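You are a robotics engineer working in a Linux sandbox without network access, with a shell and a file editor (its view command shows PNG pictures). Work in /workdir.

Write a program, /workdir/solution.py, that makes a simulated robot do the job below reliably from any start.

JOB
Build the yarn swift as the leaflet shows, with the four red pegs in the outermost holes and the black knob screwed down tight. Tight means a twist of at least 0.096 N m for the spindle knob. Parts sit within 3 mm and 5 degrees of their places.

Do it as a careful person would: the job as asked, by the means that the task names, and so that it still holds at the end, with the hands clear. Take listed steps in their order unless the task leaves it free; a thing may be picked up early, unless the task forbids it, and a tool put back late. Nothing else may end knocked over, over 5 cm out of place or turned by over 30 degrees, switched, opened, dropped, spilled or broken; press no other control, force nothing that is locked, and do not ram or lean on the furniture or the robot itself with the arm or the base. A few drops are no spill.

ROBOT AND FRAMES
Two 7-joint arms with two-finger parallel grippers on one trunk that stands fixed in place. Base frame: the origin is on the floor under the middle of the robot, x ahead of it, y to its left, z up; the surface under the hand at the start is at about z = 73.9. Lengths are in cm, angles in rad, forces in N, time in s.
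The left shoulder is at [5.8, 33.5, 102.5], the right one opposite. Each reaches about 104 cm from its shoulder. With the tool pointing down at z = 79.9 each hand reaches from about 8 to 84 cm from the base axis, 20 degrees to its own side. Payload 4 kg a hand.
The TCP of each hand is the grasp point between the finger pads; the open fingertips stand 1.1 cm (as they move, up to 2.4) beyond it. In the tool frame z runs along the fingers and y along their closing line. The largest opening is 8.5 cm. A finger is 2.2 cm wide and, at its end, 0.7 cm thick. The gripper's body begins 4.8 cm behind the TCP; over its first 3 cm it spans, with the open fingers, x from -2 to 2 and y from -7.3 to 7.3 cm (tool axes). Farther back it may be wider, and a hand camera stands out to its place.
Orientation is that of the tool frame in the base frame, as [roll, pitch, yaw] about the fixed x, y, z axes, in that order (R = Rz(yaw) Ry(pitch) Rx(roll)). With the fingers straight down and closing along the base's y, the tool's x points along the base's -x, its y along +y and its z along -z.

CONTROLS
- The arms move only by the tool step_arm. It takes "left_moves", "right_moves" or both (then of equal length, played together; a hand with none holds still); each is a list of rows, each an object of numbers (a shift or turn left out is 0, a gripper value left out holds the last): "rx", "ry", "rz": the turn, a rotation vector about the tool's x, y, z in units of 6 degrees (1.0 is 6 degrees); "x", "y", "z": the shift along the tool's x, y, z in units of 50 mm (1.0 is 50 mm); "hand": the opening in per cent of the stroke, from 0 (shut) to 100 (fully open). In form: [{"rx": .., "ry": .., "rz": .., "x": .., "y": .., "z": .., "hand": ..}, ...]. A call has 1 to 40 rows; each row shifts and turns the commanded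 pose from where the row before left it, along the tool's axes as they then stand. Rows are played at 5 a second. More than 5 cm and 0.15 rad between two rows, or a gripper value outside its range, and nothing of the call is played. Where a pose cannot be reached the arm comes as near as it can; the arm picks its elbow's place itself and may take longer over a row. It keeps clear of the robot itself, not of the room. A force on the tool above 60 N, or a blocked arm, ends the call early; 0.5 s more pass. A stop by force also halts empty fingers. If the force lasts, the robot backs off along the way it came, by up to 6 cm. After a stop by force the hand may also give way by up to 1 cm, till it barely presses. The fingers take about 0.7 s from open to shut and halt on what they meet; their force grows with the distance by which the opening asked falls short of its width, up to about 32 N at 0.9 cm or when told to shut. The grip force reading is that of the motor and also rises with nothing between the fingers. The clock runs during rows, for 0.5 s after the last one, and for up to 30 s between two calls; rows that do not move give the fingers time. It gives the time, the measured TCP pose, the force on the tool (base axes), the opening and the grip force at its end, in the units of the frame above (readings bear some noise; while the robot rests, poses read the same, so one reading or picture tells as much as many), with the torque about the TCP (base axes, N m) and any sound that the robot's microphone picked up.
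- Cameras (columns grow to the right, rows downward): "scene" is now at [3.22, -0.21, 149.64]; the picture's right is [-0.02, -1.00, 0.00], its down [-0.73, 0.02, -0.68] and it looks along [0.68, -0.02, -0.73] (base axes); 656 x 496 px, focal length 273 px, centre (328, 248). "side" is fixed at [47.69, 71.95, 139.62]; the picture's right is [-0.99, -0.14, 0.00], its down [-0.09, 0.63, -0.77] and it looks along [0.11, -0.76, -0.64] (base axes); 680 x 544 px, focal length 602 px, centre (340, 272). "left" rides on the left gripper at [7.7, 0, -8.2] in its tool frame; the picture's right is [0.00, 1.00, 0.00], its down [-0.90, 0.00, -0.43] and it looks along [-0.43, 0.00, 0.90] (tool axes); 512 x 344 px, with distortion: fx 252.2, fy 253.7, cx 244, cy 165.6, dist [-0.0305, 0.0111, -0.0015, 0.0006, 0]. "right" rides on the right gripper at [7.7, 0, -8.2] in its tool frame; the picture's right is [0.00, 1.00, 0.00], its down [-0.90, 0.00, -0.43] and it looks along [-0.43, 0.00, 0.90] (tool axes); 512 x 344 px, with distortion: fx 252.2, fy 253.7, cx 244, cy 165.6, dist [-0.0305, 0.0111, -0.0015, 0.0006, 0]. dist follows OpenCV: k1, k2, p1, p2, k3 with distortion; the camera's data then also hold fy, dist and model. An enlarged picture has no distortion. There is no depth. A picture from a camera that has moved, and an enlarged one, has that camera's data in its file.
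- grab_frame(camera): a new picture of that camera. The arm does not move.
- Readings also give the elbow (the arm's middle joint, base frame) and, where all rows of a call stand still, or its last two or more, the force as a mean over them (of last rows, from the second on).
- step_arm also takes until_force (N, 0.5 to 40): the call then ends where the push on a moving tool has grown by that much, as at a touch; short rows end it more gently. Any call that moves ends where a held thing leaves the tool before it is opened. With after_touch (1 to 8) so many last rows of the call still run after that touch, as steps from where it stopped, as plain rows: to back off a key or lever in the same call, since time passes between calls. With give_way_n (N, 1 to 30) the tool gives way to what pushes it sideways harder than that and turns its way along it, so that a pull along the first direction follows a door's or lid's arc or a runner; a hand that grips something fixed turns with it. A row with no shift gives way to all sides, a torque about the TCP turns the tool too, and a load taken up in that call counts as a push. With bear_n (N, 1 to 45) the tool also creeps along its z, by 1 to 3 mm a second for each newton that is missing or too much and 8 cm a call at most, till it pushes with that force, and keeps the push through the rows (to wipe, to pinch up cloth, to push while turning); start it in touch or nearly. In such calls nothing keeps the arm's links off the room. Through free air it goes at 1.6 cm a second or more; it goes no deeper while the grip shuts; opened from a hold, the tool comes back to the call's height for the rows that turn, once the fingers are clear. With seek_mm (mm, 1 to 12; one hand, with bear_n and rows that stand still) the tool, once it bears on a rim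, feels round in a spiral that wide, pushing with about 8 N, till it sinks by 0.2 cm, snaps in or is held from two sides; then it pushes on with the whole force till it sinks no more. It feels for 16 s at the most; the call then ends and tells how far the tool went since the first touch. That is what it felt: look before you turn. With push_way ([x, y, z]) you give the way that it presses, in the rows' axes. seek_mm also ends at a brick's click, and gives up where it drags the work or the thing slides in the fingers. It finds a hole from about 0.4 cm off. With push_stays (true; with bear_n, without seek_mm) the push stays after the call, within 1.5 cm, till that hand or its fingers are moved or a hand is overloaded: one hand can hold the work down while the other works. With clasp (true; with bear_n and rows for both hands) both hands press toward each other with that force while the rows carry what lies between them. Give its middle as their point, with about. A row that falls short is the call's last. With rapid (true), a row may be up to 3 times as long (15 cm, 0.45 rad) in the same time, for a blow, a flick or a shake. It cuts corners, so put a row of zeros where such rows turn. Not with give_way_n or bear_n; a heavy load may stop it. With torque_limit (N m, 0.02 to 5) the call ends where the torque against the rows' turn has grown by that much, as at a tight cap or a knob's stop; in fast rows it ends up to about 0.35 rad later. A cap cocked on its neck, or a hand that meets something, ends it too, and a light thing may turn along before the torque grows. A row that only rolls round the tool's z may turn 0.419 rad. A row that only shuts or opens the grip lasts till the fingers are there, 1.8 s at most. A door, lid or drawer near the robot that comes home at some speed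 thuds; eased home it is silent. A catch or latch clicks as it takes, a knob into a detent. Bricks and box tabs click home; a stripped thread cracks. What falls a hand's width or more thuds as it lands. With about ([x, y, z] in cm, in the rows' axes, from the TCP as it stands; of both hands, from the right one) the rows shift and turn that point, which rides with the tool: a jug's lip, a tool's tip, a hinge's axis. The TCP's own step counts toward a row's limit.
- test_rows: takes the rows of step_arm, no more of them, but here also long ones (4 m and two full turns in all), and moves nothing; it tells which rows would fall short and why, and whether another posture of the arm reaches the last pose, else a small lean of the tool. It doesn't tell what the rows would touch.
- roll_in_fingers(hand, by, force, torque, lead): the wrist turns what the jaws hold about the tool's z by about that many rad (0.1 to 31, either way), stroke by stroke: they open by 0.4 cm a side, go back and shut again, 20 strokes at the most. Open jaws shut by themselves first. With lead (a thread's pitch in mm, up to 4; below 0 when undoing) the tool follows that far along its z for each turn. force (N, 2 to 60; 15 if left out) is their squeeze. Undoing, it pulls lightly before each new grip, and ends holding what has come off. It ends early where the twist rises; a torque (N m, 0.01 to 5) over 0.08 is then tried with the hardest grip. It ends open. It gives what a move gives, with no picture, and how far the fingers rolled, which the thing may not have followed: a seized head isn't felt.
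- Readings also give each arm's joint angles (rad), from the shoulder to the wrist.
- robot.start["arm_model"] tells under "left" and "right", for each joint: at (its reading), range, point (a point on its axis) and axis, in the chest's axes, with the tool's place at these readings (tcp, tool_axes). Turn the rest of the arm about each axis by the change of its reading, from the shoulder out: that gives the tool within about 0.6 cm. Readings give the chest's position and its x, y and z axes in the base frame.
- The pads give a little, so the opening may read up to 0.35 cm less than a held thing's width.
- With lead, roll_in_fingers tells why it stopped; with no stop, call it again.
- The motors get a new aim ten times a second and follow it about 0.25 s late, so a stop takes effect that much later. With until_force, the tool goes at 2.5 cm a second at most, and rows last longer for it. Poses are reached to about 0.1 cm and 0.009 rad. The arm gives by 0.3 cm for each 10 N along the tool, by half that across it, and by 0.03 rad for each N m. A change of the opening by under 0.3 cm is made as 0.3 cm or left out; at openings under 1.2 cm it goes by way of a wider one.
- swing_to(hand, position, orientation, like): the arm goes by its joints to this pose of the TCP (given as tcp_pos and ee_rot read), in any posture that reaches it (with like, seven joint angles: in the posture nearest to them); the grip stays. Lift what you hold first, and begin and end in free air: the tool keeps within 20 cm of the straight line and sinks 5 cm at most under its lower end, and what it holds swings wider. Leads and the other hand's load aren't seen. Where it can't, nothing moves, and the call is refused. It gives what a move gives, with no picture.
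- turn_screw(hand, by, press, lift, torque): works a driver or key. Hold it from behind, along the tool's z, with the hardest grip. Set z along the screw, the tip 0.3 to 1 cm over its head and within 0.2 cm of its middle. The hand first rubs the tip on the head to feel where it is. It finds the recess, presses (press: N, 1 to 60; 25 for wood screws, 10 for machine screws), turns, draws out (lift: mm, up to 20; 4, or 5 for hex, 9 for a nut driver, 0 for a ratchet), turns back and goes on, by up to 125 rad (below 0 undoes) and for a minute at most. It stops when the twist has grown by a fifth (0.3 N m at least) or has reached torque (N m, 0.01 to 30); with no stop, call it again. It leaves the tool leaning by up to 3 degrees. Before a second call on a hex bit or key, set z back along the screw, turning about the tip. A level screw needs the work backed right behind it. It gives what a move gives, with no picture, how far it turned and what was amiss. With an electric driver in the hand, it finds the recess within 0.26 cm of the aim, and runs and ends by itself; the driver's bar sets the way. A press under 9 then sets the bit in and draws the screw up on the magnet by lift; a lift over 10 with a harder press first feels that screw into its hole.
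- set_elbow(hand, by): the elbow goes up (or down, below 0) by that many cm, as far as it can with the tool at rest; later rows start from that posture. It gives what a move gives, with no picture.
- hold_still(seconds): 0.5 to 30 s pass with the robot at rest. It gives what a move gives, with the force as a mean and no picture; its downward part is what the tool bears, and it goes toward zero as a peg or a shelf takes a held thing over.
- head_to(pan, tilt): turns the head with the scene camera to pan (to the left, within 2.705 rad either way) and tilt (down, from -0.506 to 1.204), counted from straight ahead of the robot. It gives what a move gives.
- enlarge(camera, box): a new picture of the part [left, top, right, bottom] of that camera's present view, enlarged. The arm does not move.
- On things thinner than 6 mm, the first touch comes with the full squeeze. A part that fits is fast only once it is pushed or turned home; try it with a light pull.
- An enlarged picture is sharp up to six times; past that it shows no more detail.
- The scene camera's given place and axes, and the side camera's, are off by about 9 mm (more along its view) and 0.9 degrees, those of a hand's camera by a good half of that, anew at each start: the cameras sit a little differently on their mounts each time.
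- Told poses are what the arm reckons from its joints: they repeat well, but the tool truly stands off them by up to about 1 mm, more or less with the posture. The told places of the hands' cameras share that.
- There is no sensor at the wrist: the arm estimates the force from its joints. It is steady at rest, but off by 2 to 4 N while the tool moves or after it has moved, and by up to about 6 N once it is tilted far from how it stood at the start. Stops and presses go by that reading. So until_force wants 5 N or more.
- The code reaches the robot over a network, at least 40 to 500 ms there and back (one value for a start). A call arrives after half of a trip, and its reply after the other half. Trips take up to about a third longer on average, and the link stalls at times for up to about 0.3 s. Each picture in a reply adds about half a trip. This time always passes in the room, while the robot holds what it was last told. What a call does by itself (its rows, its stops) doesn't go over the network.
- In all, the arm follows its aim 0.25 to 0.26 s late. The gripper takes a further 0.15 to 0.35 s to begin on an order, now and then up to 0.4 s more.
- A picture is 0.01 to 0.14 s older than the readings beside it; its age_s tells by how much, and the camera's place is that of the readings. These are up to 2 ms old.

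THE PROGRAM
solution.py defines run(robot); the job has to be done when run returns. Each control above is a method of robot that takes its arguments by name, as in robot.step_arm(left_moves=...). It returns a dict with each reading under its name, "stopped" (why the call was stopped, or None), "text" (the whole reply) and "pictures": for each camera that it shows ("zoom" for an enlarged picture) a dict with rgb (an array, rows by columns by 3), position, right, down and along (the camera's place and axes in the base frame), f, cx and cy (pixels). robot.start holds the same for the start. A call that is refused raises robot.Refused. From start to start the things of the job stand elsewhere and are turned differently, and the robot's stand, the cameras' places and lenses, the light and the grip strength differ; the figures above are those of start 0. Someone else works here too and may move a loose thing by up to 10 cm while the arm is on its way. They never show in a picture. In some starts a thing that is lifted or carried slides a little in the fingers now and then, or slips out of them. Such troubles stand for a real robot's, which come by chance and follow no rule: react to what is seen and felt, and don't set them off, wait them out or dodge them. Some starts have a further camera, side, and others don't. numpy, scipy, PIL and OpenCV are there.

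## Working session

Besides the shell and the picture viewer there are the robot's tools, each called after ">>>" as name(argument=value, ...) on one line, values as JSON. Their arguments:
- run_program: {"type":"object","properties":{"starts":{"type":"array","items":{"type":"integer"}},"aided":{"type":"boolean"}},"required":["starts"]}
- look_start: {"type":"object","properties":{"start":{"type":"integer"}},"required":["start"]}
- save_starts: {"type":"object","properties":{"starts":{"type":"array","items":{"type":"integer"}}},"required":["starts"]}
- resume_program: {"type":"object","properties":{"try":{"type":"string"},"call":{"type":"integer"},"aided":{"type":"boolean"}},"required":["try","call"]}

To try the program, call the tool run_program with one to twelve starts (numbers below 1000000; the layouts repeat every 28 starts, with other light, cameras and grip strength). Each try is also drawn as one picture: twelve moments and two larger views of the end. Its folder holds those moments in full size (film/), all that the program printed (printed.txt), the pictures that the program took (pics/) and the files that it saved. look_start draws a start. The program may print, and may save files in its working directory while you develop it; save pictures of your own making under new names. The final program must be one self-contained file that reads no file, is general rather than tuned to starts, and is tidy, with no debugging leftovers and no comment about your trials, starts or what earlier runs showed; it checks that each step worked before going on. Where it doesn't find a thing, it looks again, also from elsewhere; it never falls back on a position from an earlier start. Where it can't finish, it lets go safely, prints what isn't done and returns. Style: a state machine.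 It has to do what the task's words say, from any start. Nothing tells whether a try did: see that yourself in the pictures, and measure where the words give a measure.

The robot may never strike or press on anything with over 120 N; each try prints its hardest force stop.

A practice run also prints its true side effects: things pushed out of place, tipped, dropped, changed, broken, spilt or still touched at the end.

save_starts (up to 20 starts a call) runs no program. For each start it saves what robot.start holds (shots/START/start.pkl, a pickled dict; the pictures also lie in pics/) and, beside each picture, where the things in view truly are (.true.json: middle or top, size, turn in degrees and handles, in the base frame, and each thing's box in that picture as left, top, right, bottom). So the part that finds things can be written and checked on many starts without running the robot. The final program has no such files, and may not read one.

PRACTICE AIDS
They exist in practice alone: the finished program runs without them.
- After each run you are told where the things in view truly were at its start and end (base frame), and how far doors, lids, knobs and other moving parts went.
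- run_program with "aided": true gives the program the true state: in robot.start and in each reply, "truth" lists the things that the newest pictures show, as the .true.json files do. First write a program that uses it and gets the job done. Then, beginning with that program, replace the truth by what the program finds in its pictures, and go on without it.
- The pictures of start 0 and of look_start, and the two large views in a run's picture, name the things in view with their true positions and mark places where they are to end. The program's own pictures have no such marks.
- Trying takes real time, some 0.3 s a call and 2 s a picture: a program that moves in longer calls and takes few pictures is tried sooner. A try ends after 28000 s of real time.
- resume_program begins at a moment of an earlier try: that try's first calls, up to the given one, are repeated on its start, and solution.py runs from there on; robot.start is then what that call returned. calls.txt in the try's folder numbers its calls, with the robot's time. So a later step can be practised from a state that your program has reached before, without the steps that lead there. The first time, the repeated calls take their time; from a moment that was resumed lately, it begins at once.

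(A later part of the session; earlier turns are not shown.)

```bash
cd /workdir && cat src/g_*.py src/h_*.py
```

```text
# ---------------------------------------------------------------- planning

LEANS = np.array([0, -8, -15, -22, -28, -34]) * DEG
TIPPING_LEANS = np.arange(-55, 36, 5) * DEG  # for a part that has to be tipped over on the way


def opening_for(part):
    return GRIPS[part.kind][1] * part.scale + 1.5


def tipping(axis, heading):
    """The angle by which an axis leans from the upright toward the heading."""
    return np.arctan2(axis @ level(heading), axis[2])


class Planner:
    """Chooses how an arm takes a part and how it sets it down, among obstacles."""

    def __init__(self, obstacles, part):
        self.obstacles, self.part = obstacles, part
        self.hand = gripper_skin(opening_for(part))

    def strain(self, arm, stance, coming_from):
        """The cost of a stance; infinite where it is out of reach or the open hand has no room."""
        if not (arm.reaches(stance) and -56 * DEG < stance.lean < 37 * DEG):
            return np.inf
        room = self.obstacles.room(carried(stance.tool, self.hand))
        easy_lean = -15 * DEG if self.part.kind == "peg" else 0
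        return np.inf if room < 0.05 else (
            ((stance.lean - easy_lean) / (20 * DEG)) ** 2 + 3 * max(0, 1.2 - room) ** 2
            + ((stance.heading - arm.inward(stance.place)) / (90 * DEG)) ** 2
            + 0.5 * min(abs(stance.heading - coming_from), 0.5))

    def grasp(self, arm, heading, lean, goal):
        """The stance that takes the part with the fingertips clear of the ground here and at the goal."""
        part, axes = self.part, tool_axes(heading, lean)
        height, width, bite = np.array(GRIPS[part.kind]) * part.scale
        aside = BAR_GRIP * np.sign(part.pose[:3, 0] @ level(heading)) if isinstance(part, Bar) else 0
        point = carried(part.pose, (aside, 0, height))
        pads = point + np.outer((-0.5, 0.5), axes[:, 1]) * opening_for(part)
        depth = point[2] - max(part.shape[:, 2].min(), *self.obstacles.tray.floor(pads)) - 0.2
        if depth < 0.1 + 0.45 * abs(np.sin(2 * lean)):
            return None
        bite = min(bite, (depth - PAD * abs(np.sin(lean))) / np.cos(lean))
        if goal.upright and not part.upright:
            last_lean = min(abs(lean + tipping(part.axis, heading)), 1.0)
            bite = min(bite, (height - 0.2 - PAD * np.sin(last_lean)) / np.cos(last_lean))
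        return arm.standing(point + axes[:, 2] * (bite - fingertip(width)), heading, lean)

    @staticmethod
    def placing(arm, load, goal, heading):
        """The stance near this heading in which the load comes to stand as the goal does."""
        lean = nearest(np.arctan2(-load.axis[0], -load.axis[2]) - tipping(goal.axis, heading), 0)
        if isinstance(load, Bar):
            held = load.at(pose(axes=tool_axes(heading, lean)) @ load.pose)
            heading += nearest(goal.heading - held.heading, 0, np.pi)
        return arm.standing(goal.place - tool_axes(heading, lean) @ load.place, heading, lean)

    def placings(self, arm, load, goal, coming_from):
        """The possible placings with their costs, the best first."""
        stances = (self.placing(arm, load, goal, heading) for heading in goal.headings())
        costs = ((self.strain(arm, stance, coming_from), stance) for stance in stances)
        return sorted((entry for entry in costs if entry[0] < np.inf), key=lambda entry: entry[0])

    def transfers(self, arms, goal):
        """The possible ways to bring the part to the goal, as (cost, arm, grasp, placing), the best first."""
        found = []
        tipped = abs(self.part.axis[2] - goal.axis[2]) > 0.3
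        for arm, lean in itertools.product(arms, TIPPING_LEANS if tipped else LEANS):
            grasps = filter(None, (self.grasp(arm, heading, lean, goal) for heading in self.part.headings()))
            costs = [(self.strain(arm, grasp, arm.stance.heading), grasp) for grasp in grasps]
            for cost, grasp in sorted(costs, key=lambda entry: entry[0])[:2]:
                if cost < np.inf:
                    load = self.part.at(seen_from(grasp.tool, self.part.pose))
                    cost += 0.5 * (length(arm.stance.place - grasp.place) > 20)
                    found += [(cost + more, arm, grasp, placing)
                              for more, placing in self.placings(arm, load, goal, grasp.heading)[:1]]
        return sorted(found, key=lambda entry: entry[0])


def lookouts(arm, point, across, tray, things):
    """Stances from which the arm's camera sees a point from low down, best at right angles to `across`."""
    lean, slope = 25 * DEG, 0.32
    obstacles, hand, sights = Obstacles(tray, things), gripper_skin(WIDE_OPEN), point + ring(1.5, 1.0, 12)
    found = []
    for heading, distance in itertools.product(np.arange(36) * 10 * DEG, range(36, 72, 7)):
        eye = point + distance * (slope * UP - level(heading))
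        stance = arm.standing(eye - tool_axes(heading, lean) @ arm.mount[:3, 3], heading, lean)
        on_own_side = arm.sign * (eye - point)[1] > 8
        if on_own_side and arm.reaches(stance, 0) and obstacles.room(carried(stance.tool, hand)) > 3.5:
            hidden = np.any([thing.hides(eye, sights) for thing in things], axis=0).mean()
            found.append((4 * np.cos(heading - across) ** 2 + distance / 20 + 10 * hidden, stance))
    return [stance for _, stance in sorted(found, key=lambda entry: entry[0])]


def free_spots(obstacles, radius, cell):
    """Places on the mat with this much room round them."""
    spots = obstacles.tray.grid(-radius, cell).reshape(-1, 3)
    return spots[obstacles.beside(spots).min(1) > radius]


def best_cross(arms, tray, spot, scale, things):
    """The cost and heading of the best way for the pale arm to lie on a spindle at this spot."""
    loose = [thing for thing in things if thing.kind not in ("foot", "collar", "pale")]
    beside_pale = Obstacles(tray, loose).beside
    beside_dark = Obstacles(tray, [thing for thing in loose if thing.kind != "dark"]).beside
    pegs = np.array([thing.place for thing in things if thing.kind == "peg"])
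    pegger = min(arms, key=lambda arm: arm.span(pegs).sum())
    costs = {}
    for heading in np.arange(0, np.pi, 5 * DEG):
        ways = level(heading), level(heading + np.pi / 2)
        ends = np.array([[spot - way * scale * BAR_LENGTH / 2, spot + way * scale * BAR_LENGTH / 2] for way in ways])
        gaps = np.array([beside(line(*pair, 1.0)).min() for beside, pair in zip((beside_pale, beside_dark), ends)])
        holes = spot + (ends.reshape(4, 3) - spot) * 2 * HOLE_PLACES[-1] / BAR_LENGTH
        costs[heading] = (25 * np.sum(np.maximum(0, 5.5 - gaps) ** 2) + 1000 * (gaps.min() < 2.2)
                          + np.sum(np.maximum(0, pegger.span(holes) - 72) ** 2)
                          + np.sum(np.maximum(0, -tray.margin(holes)) ** 2))
    return min(zip(costs.values(), costs))


def best_spot(arms, tray, foot, things):
    """Where the foot should stand, so that every part can be brought there and the knob screwed from above."""
    def cost(spot):
        if min(arm.span(spot) for arm in arms) > 67:
            return np.inf
        spans = [min(max(arm.span(spot), arm.span(thing.place)) for arm in arms)
                 for thing in things if thing.kind in ("collar", "knob", "dark")]
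        moving = length((spot - foot.place)[:2])
        return (best_cross(arms, tray, spot, foot.scale, things)[0] + np.sum(np.maximum(0, np.array(spans) - 72) ** 2)
                + (moving > 0) * (250 + 5 * moving))

    return min([foot.place, *free_spots(Obstacles(tray, things), FOOT_RADIUS * foot.scale + 1.2, 1.5)], key=cost)


# ---------------------------------------------------------------- the swift

class Seat(NamedTuple):
    """Where a part goes: on which part, where in that part's frame, and how far in from the first touch."""
    base: str
    place: tuple
    depth: float

    def mouth(self, base):
        return base.world(self.place + UP * self.depth)


def on_spindle(height, recess=0.0):
    return Seat("foot", (0, 0, height), SPINDLE_TOP - recess - height)


def in_hole(bar, side):
    return Seat(bar, (side * HOLE_PLACES[-1], 0, BAR_HEIGHT - TENON), TENON)


SEATS = {  # in the leaflet's order
    "collar": on_spindle(FOOT_HEIGHT),
    "pale": on_spindle(FOOT_HEIGHT + COLLAR_HEIGHT),
    "dark": on_spindle(FOOT_HEIGHT + COLLAR_HEIGHT, BAR_HEIGHT / 2),
    "knob": on_spindle(SPINDLE_TOP - 0.5),
    "peg 1": in_hole("pale", -1), "peg 2": in_hole("pale", 1),
    "peg 3": in_hole("dark", -1), "peg 4": in_hole("dark", 1),
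}
THREAD_PITCH, THREAD_LENGTH = 0.125, 0.78


def kind_of(name):
    return name.split()[0]


class Scene:
    """What is known of the kit: where the loose parts were last seen, and what is put together."""

    def __init__(self, tray, scale=1.0, bars=()):
        self.tray, self.scale = tray, scale
        self.loose = {bar.kind: Bar(bar.kind, bar.pose, scale) for bar in bars}
        self.seated, self.tight, self.cross_heading = [], False, 0.0
        self.stands = []  # the block that the pegs come in
        self.doubted = []  # places at which a close look found nothing

    def missing(self):
        return [name for name in ("foot", *self.waiting()) if name not in self.loose]

    def waiting(self):
        return [name for name in SEATS if name not in self.seated]

    def forget(self, name):
        self.loose.pop(name, None)
        self.seated = [other for other in self.seated if other != name]

    def part(self, name):
        return self.on_seat(name) if name in self.seated else self.loose[name]

    def on_seat(self, name):
        seat = SEATS[name]
        place = self.part(seat.base).world(seat.place - UP * THREAD_LENGTH * (name == "knob" and self.tight))
        heading = self.cross_heading + (name == "dark") * np.pi / 2
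        return new_part(kind_of(name), pose(place, turn(UP * heading)), self.scale)

    def things(self, *but):
        names = [*self.loose, *(self.seated if "foot" in self.loose else ())]
        return [self.part(name) for name in names if name not in but] + self.stands

    def obstacles(self, *but):
        return Obstacles(self.tray, self.things(*but))

    def spots(self, name, near):
        """The part as it might rest on free places of the mat, the nearest places first."""
        part, obstacles = new_part(kind_of(name), pose(), self.scale), self.obstacles(name)
        headings = {"peg": (0, 45, 90, 135), "pale": (90, 82, 98), "dark": (90, 82, 98)}.get(part.kind, (0,))
        ways = [way for heading in headings for way in attitudes(part.kind, self.tray.heading + heading * DEG)]
        ways = list({axes.tobytes(): (axes, height) for axes, height in ways}.values())
        places = free_spots(obstacles, *((2.5, 1.5) if isinstance(part, Bar) else (4.5, 3.0)))
        for place, (axes, height) in itertools.product(sorted(places, key=lambda place: length(place - near)), ways):
            spot = part.at(pose(place + (UP * height - axes[:, 2] * part.height / 2) * self.scale, axes))
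            if obstacles.beside(spot.shape).min() > 1 and self.tray.margin(spot.shape).min() > 0.5:
                yield spot


class Watcher:
    """The free hand's camera, standing to one side, where it sees how high the arm's load is over its seat."""

    def __init__(self, camera, arm, scene, name):
        self.camera, self.arm, self.seat, self.bias = camera, arm, SEATS[name], np.zeros(3)
        self.base, self.others = scene.part(self.seat.base), scene.things(name, self.seat.base)
        self.on_base = seen_from(self.base.pose, scene.on_seat(name).pose)
        views = [self.look(self.base.shape), self.look(around(self.mouth, 4))]
        tilt = np.array([1, 2, 1.5]) * DEG * isinstance(self.base, Bar)
        self.base = sure(fit(self.base, views, [0.4] * 3, tilt, self.base.pose[:3, :3],
                             hidden_by=[arm.held if arm.load else scene.part(name)]))
        raised = self.base.pose[2, 0] * self.seat.place[0]
        self.raised = raised if raised > 0.12 else 0.0  # a peg at its other end may tip a bar up
        self.level = self.mouth[2] - self.raised

    @property
    def mouth(self):
        return self.seat.mouth(self.base)

    @property
    def aside(self):
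        """The level way from the load to the mouth."""
        return (self.mouth - self.arm.held.place) * (1, 1, 0)

    @property
    def entered(self):
        return self.mouth[2] - self.arm.held.place[2]

    @property
    def pressed(self):
        """How far the mouth lies under its height on a level base."""
        return self.level + self.bias[2] - self.mouth[2]

    def look(self, points):
        view = self.camera.look(points - self.bias)
        view.told = pose(self.bias) @ view.told
        view.hidden_by = view.hidden_by + self.arm.camera.hidden_by + self.others
        return view

    def agree_on(self, base):
        """From now on sees the seat just where another camera has measured it."""
        shift = self.seat.mouth(base) - self.mouth
        self.base, self.bias = self.base.moved(shift), self.bias + shift

    def follow(self):
        """Measures the load anew, and a base that may tip; what it cannot see well stays as it was reckoned."""
        arm, base = self.arm, self.base
        own_eye, view, held = arm.camera.look().eye, self.look(around(self.mouth, 3)), arm.held
        if isinstance(base, Bar):
            seen = fit(base, [view], [0.03] * 3, np.array([0.3, 0.7, 0.2]) * DEG, base.pose[:3, :3],
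                       hidden_by=[held], tries=1)
            self.base = seen if seen.quality > SURE else base
        own_sight = tool_axes(arm.stance.heading, -tipping(own_eye - held.middle, arm.stance.heading))
        seen = fit(held, [view], (0.12, 0.02, 0.3), np.array([0.3, 3, 0.3]) * DEG, own_sight,
                   hidden_by=[self.base], tries=1)
        arm.held = seen if seen.quality > SURE else held

    def height_of(self, part):
        """How far over its seat a part that was let go is seen to stand; infinite if it is not there."""
        goal = part.at(self.base.pose @ self.on_base)
        tilt = np.array([1, 1, 1.5]) * DEG * isinstance(part, Bar) + np.array([1, 1, 0]) * DEG * (part.kind == "peg")
        seen = fit(goal, [self.look(goal.close_up)], (0.08, 0.08, 0.5), tilt, about=goal.place, hidden_by=[self.base])
        miss = seen.place - goal.place
        return miss[2] if seen.quality > SURE and length(miss[:2]) < 0.4 else np.inf
```

```bash
cd /workdir && cat src/i_*.py
```

```text
# ---------------------------------------------------------------- the job

MAT_HEIGHT = 74.5  # a first guess, until the hand cameras have measured it
KNOB_TORQUE = 0.15  # N m
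MOST_MISSES, MOST_SETBACKS = 6, 12


class State(enum.Enum):
    CALIBRATE, SURVEY, CHOOSE, FETCH, SET_DOWN, LINE_UP, INSERT, SEAT, VERIFY, TIGHTEN, RECOVER, END = range(12)


class Builder:
    """The state machine: each state is the method of its name, which returns the next state."""

    def __init__(self, robot):
        self.robot, self.head = robot, Camera(robot, "scene")
        self.arms = [Arm(robot, "left"), Arm(robot, "right")]
        self.scene, self.calibrated = Scene(None), False
        self.arm, self.name = self.arms[0], "foot"  # the hand at work and its part
        self.spot = None  # that part's goal on the mat, if it is not to go on its seat yet
        self.watcher, self.misses = None, 0

    def run(self):
        state, setbacks = State.CALIBRATE, 0
        while state is not State.END and setbacks <= MOST_SETBACKS:
            try:
                state = getattr(self, state.name.lower())()
            except (Setback, self.robot.Refused) as trouble:
                print(f"{state.name.lower()}: {trouble}")
                state, setbacks = State.RECOVER, setbacks + 1
        self.stand_down()
        undone = [f"seating the {name}" for name in self.scene.waiting()]
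        undone += [] if self.scene.tight else ["tightening the knob"]
        print("Not done: " + ", ".join(undone) if undone else "The yarn swift is built.")

    # ------------------------------------------------------------ states

    def calibrate(self):
        """Measures the cameras' errors, the kit's scale and the mat's height on the two arms of the kit."""
        self.rest()
        self.robot.head_to(pan=0.0, tilt=0.85)
        self.head.error = np.eye(4)
        whole = self.head.look()
        self.scene = Scene(Tray(whole, MAT_HEIGHT))
        rough = [bar.at(pose(whole.on_plane(whole.project(bar.place), MAT_HEIGHT), turn(UP * bar.heading)))
                 for bar in self.bars_from_afar(whole)]
        bars = [self.calibrate_arm(arm, bar) for arm, bar in zip(self.arms, rough)]
        scale, height = np.mean([(bar.scale, bar.place[2]) for bar in bars], axis=0)
        self.scene.scale = scale
        self.rest()
        whole = self.head.look()
        calibrate_head(whole, self.bars_from_afar(whole), bars)
        self.scene, self.calibrated = Scene(Tray(whole, height), scale, bars), True
        return State.SURVEY

    def survey(self):
        """With the hands clear, looks whether all is as it was left, and searches for what is missing."""
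        scene, tray = self.scene, self.scene.tray
        self.rest()
        whole = self.head.look()
        self.confirm("foot")
        self.look_for(["foot"], self.head, whole)
        if "foot" in scene.loose:
            if "pale" in scene.seated:
                self.find_cross(whole)
            for name in SEATS:
                self.confirm(name)
        self.look_for(scene.missing(), self.head, whole)
        across = tray.half[1] * level(tray.heading + np.pi / 2)
        for arm, side in itertools.product(self.arms, (0.15, 0.75)):
            if scene.missing() and self.aim(arm, tray.centre + arm.sign * side * across, 0, -25 * DEG, 38):
                self.look_for(scene.missing(), arm.camera, arm.camera.look())
        if scene.missing():
            raise Setback("not found: " + ", ".join(scene.missing()))
        scene.stands = scene.stands or [new_part("stand", part.pose, scene.scale) for part in scene.loose.values()
                                        if part.kind == "peg" and part.upright]
        return State.CHOOSE

    def choose(self):
        """Settles the next step, in the leaflet's order."""
        scene, foot, self.spot = self.scene, self.scene.loose["foot"], None
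        if not scene.seated:
            spot = best_spot(self.arms, scene.tray, foot, scene.things("foot"))
            if length(spot - foot.place) > 1:
                self.name, self.spot = "foot", foot.at(pose(spot))
                return State.FETCH
        if "knob" in scene.seated and not scene.tight:
            self.name = "knob"
            return State.TIGHTEN
        if not scene.waiting():
            return State.END
        self.name = scene.waiting()[0]
        if self.name == "pale":
            scene.cross_heading = best_cross(self.arms, scene.tray, foot.place, scene.scale, scene.things())[1]
        if kind_of(self.name) == "peg":
            self.pair_peg_and_hole()
        if not self.transfers(self.name, self.goal()):
            self.spot = self.stopover()
        return State.FETCH

    def fetch(self):
        """Goes over the part, looks until it is seen to keep still, and takes it."""
        for _ in range(6):
            before = self.scene.loose[self.name]
            self.arm, grasp = self.best_grasp()
            self.arm.grip(opening_for(before))
            self.travel(self.arm, grasp.shifted(UP * 7))
            part = self.sight()
            heading = min(part.headings(), key=lambda heading: abs(nearest(heading - grasp.heading, 0)))
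            if length(part.middle - before.middle) < 0.3 and abs(nearest(heading - grasp.heading, 0)) < 0.2:
                break
        else:
            raise Setback(f"the {self.name} does not keep still")
        arm = self.arm
        self.reach_for(self.planner(part).grasp(arm, heading, grasp.lean, self.goal()) or grasp)
        arm.grip(0)
        closing = arm.tool[:3, 1]
        arm.held = part.moved(closing * ((arm.stance.place - part.middle) @ closing))
        self.scene.forget(self.name)
        arm.check_load()
        self.misses = 0
        return State.SET_DOWN if self.spot else State.LINE_UP

    def set_down(self):
        """Carries the load to its spot on the mat and lets go."""
        stance = self.best_placing()
        self.travel(self.arm, stance)
        self.arm.move(stance, step=0.5, touch=8)
        self.let_go()
        self.travel(self.arm, self.arm.stance.shifted(UP * 7))
        self.sight()
        return State.SURVEY

    def line_up(self):
        """Carries the load to its seat and, seen from above and from the side, holds it just over the mouth."""
        arm, stance = self.arm, self.best_placing()
        clear_of_hole = (1.3 * UP + (1.5 + 6 * abs(stance.lean)) * level(stance.heading)) * (arm.load.kind == "peg")
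        self.travel(arm, stance.shifted(UP * (SEATS[self.name].depth + 1.2) + clear_of_hole))
        self.watcher = watcher = self.post_watcher()
        watcher.agree_on(self.measure(watcher.base))
        for gap in (1.2, 0.35):
            goal = self.goal()
            stance = Planner.placing(arm, arm.load, goal.moved(watcher.mouth - goal.place), stance.heading)
            arm.move(stance.at_least(arm.stance.place[2]), stance.shifted(UP * gap), step=0.7)
            watcher.follow()
        other_aim = 0.06 * level(self.misses * np.pi / 2) * (self.misses > 1)
        for _ in range(10):
            if arm.trim(watcher.aside + other_aim):
                watcher.follow()
        return State.INSERT

    def insert(self):
        """Lowers the load a millimetre at a time until it is seen to go in; from a rim it backs off."""
        watcher = self.watcher
        lowered, step = watcher.entered, 0.1
        while step > 0 or lowered > -0.3:
            self.arm.nudge(-UP * step)
            watcher.follow()
            lowered += step
            if watcher.entered > 0.3:
                return State.SEAT
            if watcher.pressed > 0.06 or lowered - watcher.entered > watcher.raised + 0.3:
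                step = -0.2
        self.misses += 1
        if self.misses >= MOST_MISSES:
            raise Setback(f"the {self.name} does not go in")
        return State.LINE_UP

    def seat(self):
        """Sets the load home and lets go; a peg is watched all the way, since its bar has to end level."""
        arm, watcher, depth = self.arm, self.watcher, SEATS[self.name].depth * self.scene.scale
        if arm.load.kind == "peg":
            for _ in range(30):
                to_go, binds = depth - watcher.entered - watcher.pressed, watcher.pressed > 0.05
                if to_go < (0.2 if binds else 0.05):
                    break
                step = -0.2 if binds else 0.2 if to_go > 0.3 else 0.1
                arm.nudge(watcher.aside * (binds or length(watcher.aside) > 0.06) / 2 - UP * step)
                watcher.follow()
        else:
            home = arm.stance.shifted(UP * (watcher.entered - depth))
            for _ in range(3):
                if arm.stance.place[2] - home.place[2] > 0.12:
                    arm.move(home, step=0.5, touch=8)
            if arm.stance.place[2] - home.place[2] > 1.3:
                raise Setback(f"the {self.name} sticks on the spindle")
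        self.let_go()
        return State.VERIFY

    def verify(self):
        """Rises off the part and looks whether it sits where it should."""
        self.travel(self.arm, self.arm.stance.shifted(UP * 8))
        if not self.post_watcher().height_of(self.goal()) < 0.25:
            raise Setback(f"the {self.name} is not seated")
        self.scene.forget(self.name)
        self.scene.seated.append(self.name)
        return State.SURVEY

    def tighten(self):
        """Screws the knob down until the twist rises, and looks whether it went down."""
        scene = self.scene
        self.arm = arm = min(self.arms, key=lambda arm: arm.span(self.goal().place))

        def grasp():
            return self.planner(self.goal()).grasp(arm, arm.inward(self.goal().place), 0, self.goal())

        self.rest(but=arm)
        arm.grip(opening_for(self.goal()))
        self.travel(arm, grasp().shifted(UP * 5))
        scene.loose["foot"] = sure(settle(scene.loose["foot"], [arm.camera.look()], 0.4, scene.things("foot"), 0.1))
        self.reach_for(grasp())
        for _ in range(5):
            stopped = arm.read(self.robot.roll_in_fingers(hand=arm.side, by=31, force=15, torque=KNOB_TORQUE,
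                                                          lead=10 * THREAD_PITCH))["stopped"]
            if stopped:
                break
        self.travel(arm, grasp().shifted(UP * 8))
        height = self.post_watcher().height_of(self.goal())
        if not height < 0.25:
            scene.forget("knob")
        if not (height < -THREAD_LENGTH / 2 and "twist" in (stopped or "")):
            raise Setback("the knob is not tight")
        scene.tight = True
        return State.SURVEY

    def recover(self):
        """After a setback: sets a load down, or notes its loss, and begins anew from what is seen."""
        arm = self.arm
        arm.wait(1.5)
        self.rest(but=arm)
        if arm.load and arm.holds():
            self.spot = next(filter(self.placings, self.scene.spots(self.name, arm.held.place)), None)
            return State.SET_DOWN if self.spot else State.END
        if arm.load:
            over_seat = not self.spot and length((arm.held.place - self.goal().place)[:2]) < 1.5
            self.let_go()
            if over_seat:
                return State.VERIFY
            self.scene.forget(self.name)
        return State.SURVEY if self.calibrated else State.CALIBRATE

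    def stand_down(self):
        """Sets down whatever is still held and takes the hands clear."""
        arm = self.arm
        try:
            if arm.load and arm.holds():
                drop = (arm.held.shape[:, 2] - self.scene.obstacles().ground(arm.held.shape)).min()
                arm.move(arm.stance.shifted(-UP * max(drop, 0)), step=0.5, touch=8)
            if arm.load:
                self.let_go()
            self.rest()
        except (Setback, self.robot.Refused) as trouble:
            print(f"The hands may not be clear: {trouble}")

    # ------------------------------------------------------------ choosing

    def goal(self):
        """The part at work, posed where it is to go."""
        return self.spot or self.scene.on_seat(self.name)

    def planner(self, part):
        return Planner(self.scene.obstacles(self.name), part)

    def transfers(self, name, goal):
        return Planner(self.scene.obstacles(name), self.scene.loose[name]).transfers(self.arms, goal)

    def placings(self, goal):
        return self.planner(goal).placings(self.arm, self.arm.load, goal, self.arm.stance.heading)

    def best_grasp(self):
        for _, arm, grasp, placing in self.transfers(self.name, self.goal())[:8]:
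            self.rest(but=arm)
            if arm.can_pass(grasp.shifted(UP * 7), grasp, placing.shifted(UP * 6), placing):
                return arm, grasp
        raise Setback(f"no hand can take the {self.name} where it is to go")

    def best_placing(self):
        for _, stance in self.placings(self.goal())[:8]:
            if self.arm.can_pass(stance.shifted(UP * 6), stance):
                return stance
        raise Setback(f"the hand cannot set the {self.name} down")

    def pair_peg_and_hole(self):
        """Takes the farther hole of an arm first, so that no peg is reached over, and the easiest peg for it."""
        scene, loose, waiting = self.scene, self.scene.loose, self.scene.waiting()
        arm = min(self.arms, key=lambda arm: arm.span(loose[self.name].place))
        holes = [name for name in waiting if SEATS[name].base == SEATS[self.name].base]
        self.name = max(holes, key=lambda name: arm.span(scene.on_seat(name).place))
        costs = {name: [way[0] for way in self.transfers(name, self.goal())] + [np.inf] for name in waiting}
        peg = min(waiting, key=lambda name: costs[name][0])
        loose[self.name], loose[peg] = loose[peg], loose[self.name]

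    def stopover(self):
        """A place and attitude on the mat by way of which the part can be brought to its seat."""
        part, goal = self.scene.loose[self.name], self.goal()
        if self.transfers(self.name, part):
            for spot in itertools.islice(self.scene.spots(self.name, (part.place + goal.place) / 2), 150):
                if self.planner(spot).transfers(self.arms, goal) and self.transfers(self.name, spot):
                    return spot
        raise Setback(f"there is no way to bring the {self.name} to its seat")

    # ------------------------------------------------------------ moving

    def travel(self, arm, goal):
        """Goes up, across and down, no higher than things on the way require; stays clear above the goal."""
        hand = np.vstack([gripper_skin(arm.opening)] + ([arm.load.shape] if arm.load else []))
        margin, obstacles = 1.2 if isinstance(arm.load, Turned) else 2.2, self.scene.obstacles()

        def clear_height(stance):
            rise = obstacles.rise(carried(stance.tool, hand), margin)
            return stance.place[2] + rise if rise else 0

        height = max(map(clear_height, [arm.stance, *arm.stance.way_to(goal, 1.5, 0.07)]))
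        if arm.load and height > arm.stance.place[2]:
            arm.move(arm.stance.at_least(min(height, arm.stance.place[2] + 2)), step=0.15)
        for stance in (arm.stance.at_least(height), goal.at_least(height), goal.at_least(clear_height(goal))):
            if length(np.subtract(stance.tool, arm.tool)).max() > 0.1:
                arm.move(stance, step=2.5 if arm.load else 4.0)

    def reach_for(self, grasp):
        arm = self.arm
        arm.move(grasp.at_least(arm.stance.place[2] - 1), grasp, step=0.5, touch=12)
        if length(arm.stance.place - grasp.place) > 0.5:
            raise Setback(f"the hand met something above the {self.name}")

    def let_go(self):
        self.scene.loose[self.name], self.arm.load = self.arm.held, None
        self.arm.grip(opening_for(self.scene.loose[self.name]) - 0.4)

    def rest(self, but=None):
        mat = self.scene.tray.centre[2] if self.scene.tray else MAT_HEIGHT
        for arm in self.arms:
            if arm is not but and length(arm.stance.place - arm.rest.place) > 3:
                arm.move(arm.stance.at_least(mat + 19))
                arm.move(arm.rest, step=4.0)

    def aim(self, arm, point, swing, lean, distance):
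        """Points the hand's camera at a point from well above all parts; False if the arm cannot."""
        heading, height = arm.inward(point) + swing, self.scene.tray.centre[2] + (19 if self.calibrated else 13)
        place = point - tool_axes(heading, lean) @ carried(arm.mount, UP * distance)
        stance = arm.standing(place, heading, lean).at_least(height)
        self.rest(but=arm)
        if not (arm.reaches(stance, 0) and arm.can_pass(stance)):
            return False
        arm.move(stance, step=4.0)
        return True

    def post_watcher(self):
        """Sends the free hand to where it sees the seat from the side, across the line of the other's sight."""
        arm, seat, scene = self.arm, SEATS[self.name], self.scene
        free, mouth = self.arms[arm is self.arms[0]], seat.mouth(scene.part(seat.base))
        stances = lookouts(free, mouth, arm.stance.heading, scene.tray, scene.things(self.name))
        stance = next(filter(free.can_pass, stances[:12]), None)
        if not stance:
            raise Setback(f"the {free.side} hand finds no place to watch from")
        free.grip(WIDE_OPEN)
        self.travel(free, stance)
        return Watcher(free.camera, arm, scene, self.name)

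    # ------------------------------------------------------------ looking

    def bars_from_afar(self, whole):
        """The two bars as they fit the uncalibrated head's pictures, from left to right."""
        bars = []
        for kind in ("pale", "dark"):
            for middle, heading in patches(kind, whole, self.scene.tray, [], 3):
                bar = Bar(kind, pose(middle - UP * PATCHES[kind][2], turn(UP * heading)), self.scene.scale)
                view = self.head.look(bar.shape)
                bar = fit_whole_bar(bar, view, (0.7, 0.7, 2.5), view.frame[:3, :3])
                if bar.quality > SURE:
                    bars.append(bar)
                    break
            else:
                raise Setback(f"the {kind} arm is not in sight")
        return sorted(bars, key=lambda bar: -bar.place[1])

    def calibrate_arm(self, arm, rough):
        """Looks at a bar from several sides, which gives the camera's error and the bar's place and scale."""
        arm.camera.error = np.eye(4)
        self.aim(arm, rough.middle, nearest(rough.heading + np.pi / 2 - arm.inward(rough.middle), 0, np.pi),
                 -20 * DEG, 38)
        view = arm.camera.look()
        first = sure(fit_whole_bar(rough, view, (0.8, 1.5, 1.3), rough.pose[:3, :3]))
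        seen = [Edges(first, view, ()).match(0.06)]
        bar = first = first.at(pose(first.place, turn(UP * first.heading)))
        end = min(Bar.holes[[1, 4]], key=lambda hole: abs(arm.span(bar.world(hole)) - 45))
        for point, swing, lean in ((end, 0, -35), (end, -100, 0), (end, 0, 12), (end, 100, 0), (end * 0, 0, -15)):
            if self.aim(arm, bar.world(point), swing * DEG, lean * DEG, 23):
                view = arm.camera.look(around(bar.world(point), 5))
                sighting = fit(bar, [view], (0.8, 0.8, 1), np.array([0.7, 0.7, 1.5]) * DEG, about=bar.world(point))
                if sighting.quality > SURE:
                    seen.append(Edges(sighting, view, ()).match(0.06))
                    bar = calibrate_hand(arm.camera, seen, first)
        if len(seen) < 5 or bar.quality < 0.7:
            raise Setback(f"the {arm.side} camera's views of the {bar.kind} arm do not agree")
        return bar

    def confirm(self, name):
        """Looks with the head at a loose part or a seated peg, and forgets it if it is plainly not there."""
        scene = self.scene
        if name in scene.loose or name in scene.seated and kind_of(name) == "peg":
            part, others = scene.part(name), scene.things(name)
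            view = self.head.look(part.shape)
            seen = settle(part, [view], 0.5, others, 0.5 if name in scene.seated else 0.2)
            if seen.quality < SURE and view.shows(part.shape, others).mean() > 0.4:
                scene.forget(name)
            elif seen.quality > SURE and name in scene.loose and length(seen.middle - part.middle) > 0.6:
                scene.loose[name] = seen

    def find_cross(self, whole):
        """Looks with the head how the arms have turned on the spindle."""
        scene = self.scene
        view = self.head.look(scene.part("pale").world(ring(BAR_LENGTH / 2, BAR_HEIGHT)))
        hints = [nearest(heading, scene.cross_heading, np.pi) for _, heading in patches("pale", whole, scene.tray, [], 2)]
        for scene.cross_heading in (scene.cross_heading, *hints):
            pale = scene.part("pale")
            seen = fit(pale, [view], [0.25] * 3, np.array([0.5, 1, 3]) * DEG, pale.pose[:3, :3],
                       hidden_by=scene.things("pale"))
            if seen.quality > SURE:
                break
        scene.cross_heading = nearest(sure(seen).heading, scene.cross_heading)

    def look_for(self, names, camera, whole):
        scene = self.scene
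        for name in names:
            if name in scene.missing():
                part = search(camera, whole, kind_of(name), scene.tray, scene.scale, scene.things(), scene.doubted)
                scene.loose.update({name: part} if part else {})

    def sight(self):
        """Measures the part at work from where the hand stands, and follows it if it was moved."""
        scene, camera = self.scene, self.arm.camera
        part = scene.loose.pop(self.name)
        views = [camera.look(), camera.look(part.close_up)]
        seen = settle(part, views, 0.6, scene.things(), 0.5)
        if seen.quality < SURE:
            seen = search(camera, views[0], part.kind, scene.tray, scene.scale, scene.things())
        if not seen:
            scene.doubted.append(part.middle)
            raise Setback(f"the {self.name} is not where it was")
        scene.loose[self.name] = seen
        return seen

    def measure(self, base):
        """Measures the load and, in the same pictures, the base that it is to go on; returns the base."""
        arm, held, seat = self.arm, self.arm.held, SEATS[self.name]
        others = self.scene.things(seat.base)
        views = [arm.camera.look(points) for points in (None, held.world(held.focus), around(seat.mouth(base), 2))]
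        tipped = 1 if held.kind in ("collar", "knob") else 4
        for play in (1, 3):
            seen = fit(held, views, (0.25 * play, 0.1, 0.3 * play), np.array([0.5, tipped * play, 0.7]) * DEG,
                       arm.tool[:3, :3], arm.stance.place, others)
            if seen.quality > SURE:
                break
        arm.held = sure(seen)
        tilt = np.array([0.3, 0.3, 1]) * DEG * isinstance(base, Bar)
        return sure(fit(base, views, (0.4, 0.4, 0.15), tilt, about=seat.mouth(base), hidden_by=[seen, *others]))


def run(robot):
    Builder(robot).run()
```

```bash
cd /workdir && cat dev/debug.py dev/mk.sh dev/tt.py dev/res.py dev/ed.py dev/f.py; ls runs; ls runs/023_start0
```

```text
# ================================================================ DEV ONLY
import pickle, time, sys
np.set_printoptions(precision=2, suppress=True, linewidth=200)
class Rec:
    def __init__(s, robot):
        s.r, s.start, s.Refused, s.log, s.truth, s.t = robot, robot.start, robot.Refused, [], robot.start.get('truth', []), 0
        s.keep('start', {}, robot.start)
    def keep(s, name, kw, reply):
        q = dict(reply)
        q['pictures'] = {} if KEEP or name not in ('start', 'enlarge') else {k: {**{a: b for a, b in p.items() if a != 'rgb'}, 'png': cv2.imencode('.png', p['rgb'])[1]} for k, p in reply.get('pictures', {}).items()}
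        s.log.append((name, kw, q))
    def __getattr__(s, name):
        def call(**kw):
            try: reply = getattr(s.r, name)(**kw)
            except s.Refused as x:
                s.log.append((name, kw, {'refused': str(x), 'text': ''})); raise
            s.keep(name, kw, reply); s.t = reply.get('time_s', s.t)
            if reply.get('pictures'): s.truth = reply.get('truth', [])
            n = len(s.log) - 1
            if name == 'test_rows':
                if 'every row' not in reply['text']: print(f'   [{n}] test_rows:', reply['text'][:130].replace('\n', ' / '))
            elif reply.get('stopped') or 'heard' in reply.get('text', '') or name == 'roll_in_fingers':
                side = 'left' if 'left_moves' in kw or kw.get('hand') == 'left' else 'right'
                print(f'   [{n}] {name} t={s.t}', (reply.get('stopped') or '')[:90], [l for l in reply['text'].split('\n') if l.startswith(('heard', 'fingers rolled'))], reply.get(side + '_tcp_pos'), reply.get(side + '_wrist_force'), reply.get(side + '_width'))
            return reply
        return call
REC = None
FITS = []
LASTQ = []
_fit = fit
_vi, _fi = View.__init__, Fingers.__init__
def _v(s, p, c): _vi(s, p, c); s.n = len(REC.log) - 1
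def _f(s, t, o): _fi(s, t, o); s.args = (t, float(o))
View.__init__, Fingers.__init__ = _v, _f
def fit(part, views, shift, tilt=(0, 0, 0), axes=np.eye(3), about=None, hidden_by=(), tries=3):
    args = (shift, tilt, axes, about, hidden_by, tries)
    r = _fit(part, views, *args)
    who = sys._getframe(1).f_code.co_name
    if who == 'settle': who = sys._getframe(2).f_code.co_name
    ts = [t for t in REC.truth if part.kind in t['name']]
    out, e = '', 0
    if ts:
        t = min(ts, key=lambda t: length(r.middle - t['centre'])); e = length(r.middle - t["centre"])
        out = f'err {r.middle - t["centre"]} tilt {np.degrees(np.arccos(min(1, r.axis[2]))):.1f}/{t["tilt"]}'
        if isinstance(r, Bar): out += f' dyaw {np.degrees(nearest(r.heading - t["yaw"] * DEG, 0, np.pi)):.1f}'
    P = lambda p: (p.kind, p.pose.copy(), p.scale) if isinstance(p, Part) else ('fingers', *p.args)
    FITS.append(dict(n=len(REC.log) - 1, who=who, part=P(part), res=P(r), q=r.quality, shift=shift, tilt=tilt, axes=axes, about=about, hid=[P(h) for h in hidden_by], tries=tries, truth=REC.truth,
                     views=[(v.n, v.told.copy(), v.camera.name, v.camera.error.copy(), [P(h) for h in v.hidden_by]) for v in views]))
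    LASTQ.append(r.quality)
    quiet = (who in ('identify', 'fit_whole_bar') and r.quality < 0.55) or (who in ('confirm', 'follow', 'calibrate_arm', 'fit_whole_bar') and r.quality > 0.75 and (e < 0.6 or who != 'confirm'))
    if not quiet:
        print(f'   [{len(REC.log) - 1}] #{len(FITS) - 1} {who} {views[0].camera.name[0]} {part.kind} q{r.quality:.2f} moved {r.middle - part.middle} {out}')
    return r
KEEP = False
STATES = []
def traced(cls, name):
    f = getattr(cls, name)
    def g(self, *a):
        if name.upper() in State.__members__:
            print(f'[{len(REC.log) - 1}] t={REC.t} {name.upper()} {self.name} {self.arm.side}' + (f' spot {self.spot.place} axis {self.spot.axis}' if self.spot else ''))
            if self.calibrated and name not in ('insert', 'seat') and not KEEP:
                STATES.append((len(REC.log) - 1, name, plain(dict(scene=self.scene, name=self.name, spot=self.spot, arm=self.arms.index(self.arm), head=self.head.error, arms=[(a.camera.error, a.load, a.mount) for a in self.arms]))))
        r = f(self, *a)
        if name == 'best_grasp': print(f'   grasp {r[0].side} {r[1].place} h{np.degrees(r[1].heading - r[0].inward(r[1].place)):.0f} l{np.degrees(r[1].lean):.0f}')
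        if name == 'best_placing': print(f'   placing {r.place} h{np.degrees(r.heading - self.arm.inward(r.place)):.0f} l{np.degrees(r.lean):.0f}')
        if name == 'post_watcher': d = r.mouth - r.camera.told[:3, 3]; print(f'   watcher {length(d):.0f} cm, {np.degrees(nearest(bearing(d) - self.arm.stance.heading - np.pi / 2, 0, np.pi)):.0f} deg')
        if name == 'follow':
            h = self.arm.stance.heading
            print(f'   [{len(REC.log) - 1}] #{len(FITS) - 1} way {(self.aside + UP * self.entered) @ turn(UP * h)} tcpz {self.arm.tool[2, 3]:.2f} pressed {self.pressed:.2f} tip {np.degrees(self.arm.held.axis @ turn(UP * h))[:2].round(1)} q{np.array(LASTQ[-1 - isinstance(self.base, Bar):])}')
        if name == 'calibrate_arm': print(f'   => q{r.quality:.2f} scale {r.scale:.3f} err {a[0].camera.error[:3, 3]} {np.degrees(turn_vector(a[0].camera.error[:3, :3]))}', [(round(t['size'][0] / 42, 3), r.middle - t['centre']) for t in REC.truth if r.kind in t['name']])
        if name == 'height_of': print(f'   => height over seat {r:.2f}')
        return r
    setattr(cls, name, g)
def plain(x):
    if isinstance(x, Part): return ('#part', x.kind, x.pose.tolist(), float(x.scale))
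    if isinstance(x, (Scene, Tray)): return ('#obj', type(x).__name__, plain(x.__dict__))
    if isinstance(x, np.ndarray): return ('#arr', x.tolist())
    if isinstance(x, np.generic): return x.item()
    if isinstance(x, dict): return {k: plain(v) for k, v in x.items()}
    return [plain(v) for v in x] if isinstance(x, (list, tuple)) else x
def unplain(x):
    if isinstance(x, tuple):
        if x[0] == '#part': return new_part(x[1], np.array(x[2]), x[3])
        if x[0] == '#arr': return np.array(x[1])
        o = object.__new__(globals()[x[1]])
        if x[1] == 'Scene': o.__init__(None)
        o.__dict__.update(unplain(x[2])); return o
    if isinstance(x, dict): return {k: unplain(v) for k, v in x.items()}
    return [unplain(v) for v in x] if isinstance(x, list) else x
for _n in [s.name.lower() for s in State if s.name != 'END'] + ['best_grasp', 'best_placing', 'post_watcher', 'calibrate_arm']: traced(Builder, _n)
traced(Watcher, 'follow'); traced(Watcher, 'height_of')
RESUME = None
def run(robot):
    global REC, B
    if RESUME:
        robot.start.setdefault('pictures', {}).update({k: {**p, 'rgb': np.zeros(p['shape'], np.uint8)} for k, p in RESUME[2].items()})
    REC = Rec(robot)
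    try:
        B = Builder(REC)
        if RESUME:
            d = unplain(RESUME[1]); B.scene, B.name, B.spot, B.arm, B.head.error, B.calibrated = d['scene'], d['name'], d['spot'], B.arms[d['arm']], d['head'], True
            for a, (a.camera.error, a.load, a.mount) in zip(B.arms, d['arms']): a.read(robot.start)
            B.head.look()
            B.calibrate = lambda: State[RESUME[0].upper()]
        if 'prelude' in globals(): prelude(B)
        B.run()
    except Exception:
        import traceback; print(traceback.format_exc())
    finally:
        if not KEEP:
            pickle.dump(STATES, open('states.pkl', 'wb')); pickle.dump(FITS, open('fits.pkl', 'wb'))
            for i in range(0, len(REC.log), 150): pickle.dump(REC.log[i:i + 150], open(f'log{i // 150:02d}.pkl', 'wb'))
_print = print
def print(*a):
    text = ' '.join(str(x) for x in a)
    if KEEP or not text.startswith((' ', '[')): _print(text)
    if not KEEP: open('trace.txt', 'a').write(text + '\n')
#!/bin/sh
# mk.sh [dev [extra files]] : builds solution.py
cd /workdir; cat src/[a-y]_*.py > solution.py
if [ "$1" = dev ]; then shift; cat dev/debug.py "$@" >> solution.py; fi
python3 -m py_compile solution.py && wc -l solution.py
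"""tt.py RUN FROM TO [names]: tcp, force and truth per call"""
import sys,pickle,glob,numpy as np
L=[e for f in sorted(glob.glob(f'/workdir/runs/{sys.argv[1]}/log*.pkl')) for e in pickle.load(open(f,'rb'))]
names=sys.argv[4:] or ['peg','arm']
last=None
for i in range(int(sys.argv[2]),min(len(L),int(sys.argv[3])+1)):
    n,kw,q=L[i]
    side='left' if 'left_moves' in kw or 'left' in (kw.get('hand'),kw.get('camera')) else 'right'
    if n=='test_rows': continue
    print(i,n,side[0],q.get('time_s'),q.get(side+'_tcp_pos'),q.get(side+'_wrist_force'),q.get(side+'_width'),(q.get('stopped') or '')[:60],list(q.get('pictures',{})),[l for l in q['text'].split('\n') if 'heard' in l])
    T=[(t['name'],t['centre'],t['yaw'],t['tilt']) for t in q.get('truth',[]) if any(k in t['name'] for k in names)]
    if T and T!=last:
        for t in T: print('       ',*t)
        last=T
"""res.py RUN CALL [state]: writes dev/_resume.py, to be appended by mk.sh dev dev/_resume.py"""
import sys,pickle,cv2,numpy as np
d=f'/workdir/runs/{sys.argv[1]}'; n=int(sys.argv[2])
S=[s for s in pickle.load(open(d+'/states.pkl','rb')) if s[0]==n and s[1] in (sys.argv[3:] or [s[1]])][0]
P={k:{**{a:np.asarray(p[a]).tolist() for a in('position','right','down','along','f','cx','cy')},'shape':cv2.imdecode(p['png'],1).shape} for k,p in pickle.load(open(d+'/log00.pkl','rb'))[0][2]['pictures'].items() if k!='zoom'}
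open('/workdir/dev/_resume.py','w').write(f'RESUME = {(S[1],S[2],P)!r}\n'); print(S[:2])
def sub(p,a,b,n=1):
    p=p if '/' in p else __import__('glob').glob(f'/workdir/src/{p}_*.py')[0]
    s=open(p).read(); assert s.count(a)>=1 and (n==0 or s.count(a)==n),(p,s.count(a),a); open(p,'w').write(s.replace(a,b))
"""f.py RUN ids...: draws the recorded fits (a trailing r: refit with the present source). exec me for cases()/redo()."""
exec(open('/workdir/dev/h.py').read()); np.set_printoptions(precision=2)
import functools
@functools.lru_cache(3)
def chunk(run_,k): return pickle.load(open(f'/workdir/runs/{run_}/log{k:02d}.pkl','rb'))
def entry(run_,n): return chunk(run_,n//150)[n%150]
def thing(p): return Fingers(*p[1:]) if p[0]=='fingers' else new_part(*p)
def cases(*pats): return [dict(c,run=d.split('/')[-2],id=i) for r in pats for d in sorted(glob.glob(f'/workdir/runs/{r}/fits.pkl')) for i,c in enumerate(pickle.load(open(d,'rb')))]
def unpack(c):
    vs=[]
    for n,told,name,err,fing in c['views']:
        pic=entry(c['run'],n)[2]['pictures']['zoom']
        vs.append(View({**pic,'rgb':cv2.imdecode(pic['png'],1)},types.SimpleNamespace(name=name,error=err,hidden_by=[thing(a) for a in fing]))); vs[-1].told=told
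    return thing(c['part']),vs,[thing(h) for h in c['hid']]
def redo(c,**k):
    p,vs,hid=unpack(c); a=dict(shift=c['shift'],tilt=c['tilt'],axes=c['axes'],about=c['about'],hidden_by=hid,tries=c['tries']); a.update(k)
    return fit(p,vs,**a)
def show(cs,again=False,cols=3,W=640,last=False,**k):
    ims=[];lb=[]
    for c in cs:
        p,vs,hid=unpack(c); r=redo(c,**k) if again else thing(c['res'])
        for v in vs[-1:] if last else vs: ims.append(draw(v,[r],hid,k=2 if W>700 else 1)); lb.append(f"{c['run']} #{c['id']} [{c['n']}] {c['who']} {r.kind} q{r.quality or c['q']:.2f}")
    mont(ims,min(cols,len(ims)),W=W,labels=lb)
if sys.argv[0].endswith('/f.py'):
    C=cases(sys.argv[1]); show([C[int(x)] for x in sys.argv[2:] if x.isdigit()],'r' in sys.argv,last='l' in sys.argv)
002_start0
004_start0
005_start0
006_start0
007_start0
008_start0
009_start0
010_start1
010_start10
010_start12
010_start13
010_start2
010_start7
011_start0
012_start11
012_start14
012_start15
012_start16
012_start17
012_start19
012_start3
012_start4
012_start5
012_start6
012_start8
012_start9
013_start0
013_start14
013_start3
013_start8
015_start0
015_start3
016_start0
016_start14
016_start3
016_start9
017_start0
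018_start0
019_start0
020_start0
021_start0
021_start14
021_start3
021_start9
022_start9
023_start0
023_start12
023_start13
023_start17
023_start7
023_start9
calls.txt
film
film.png
fits.pkl
log00.pkl
log01.pkl
log02.pkl
log03.pkl
log04.pkl
log05.pkl
log06.pkl
log07.pkl
pics
printed.txt
solution.py
states.pkl
trace.txt
```

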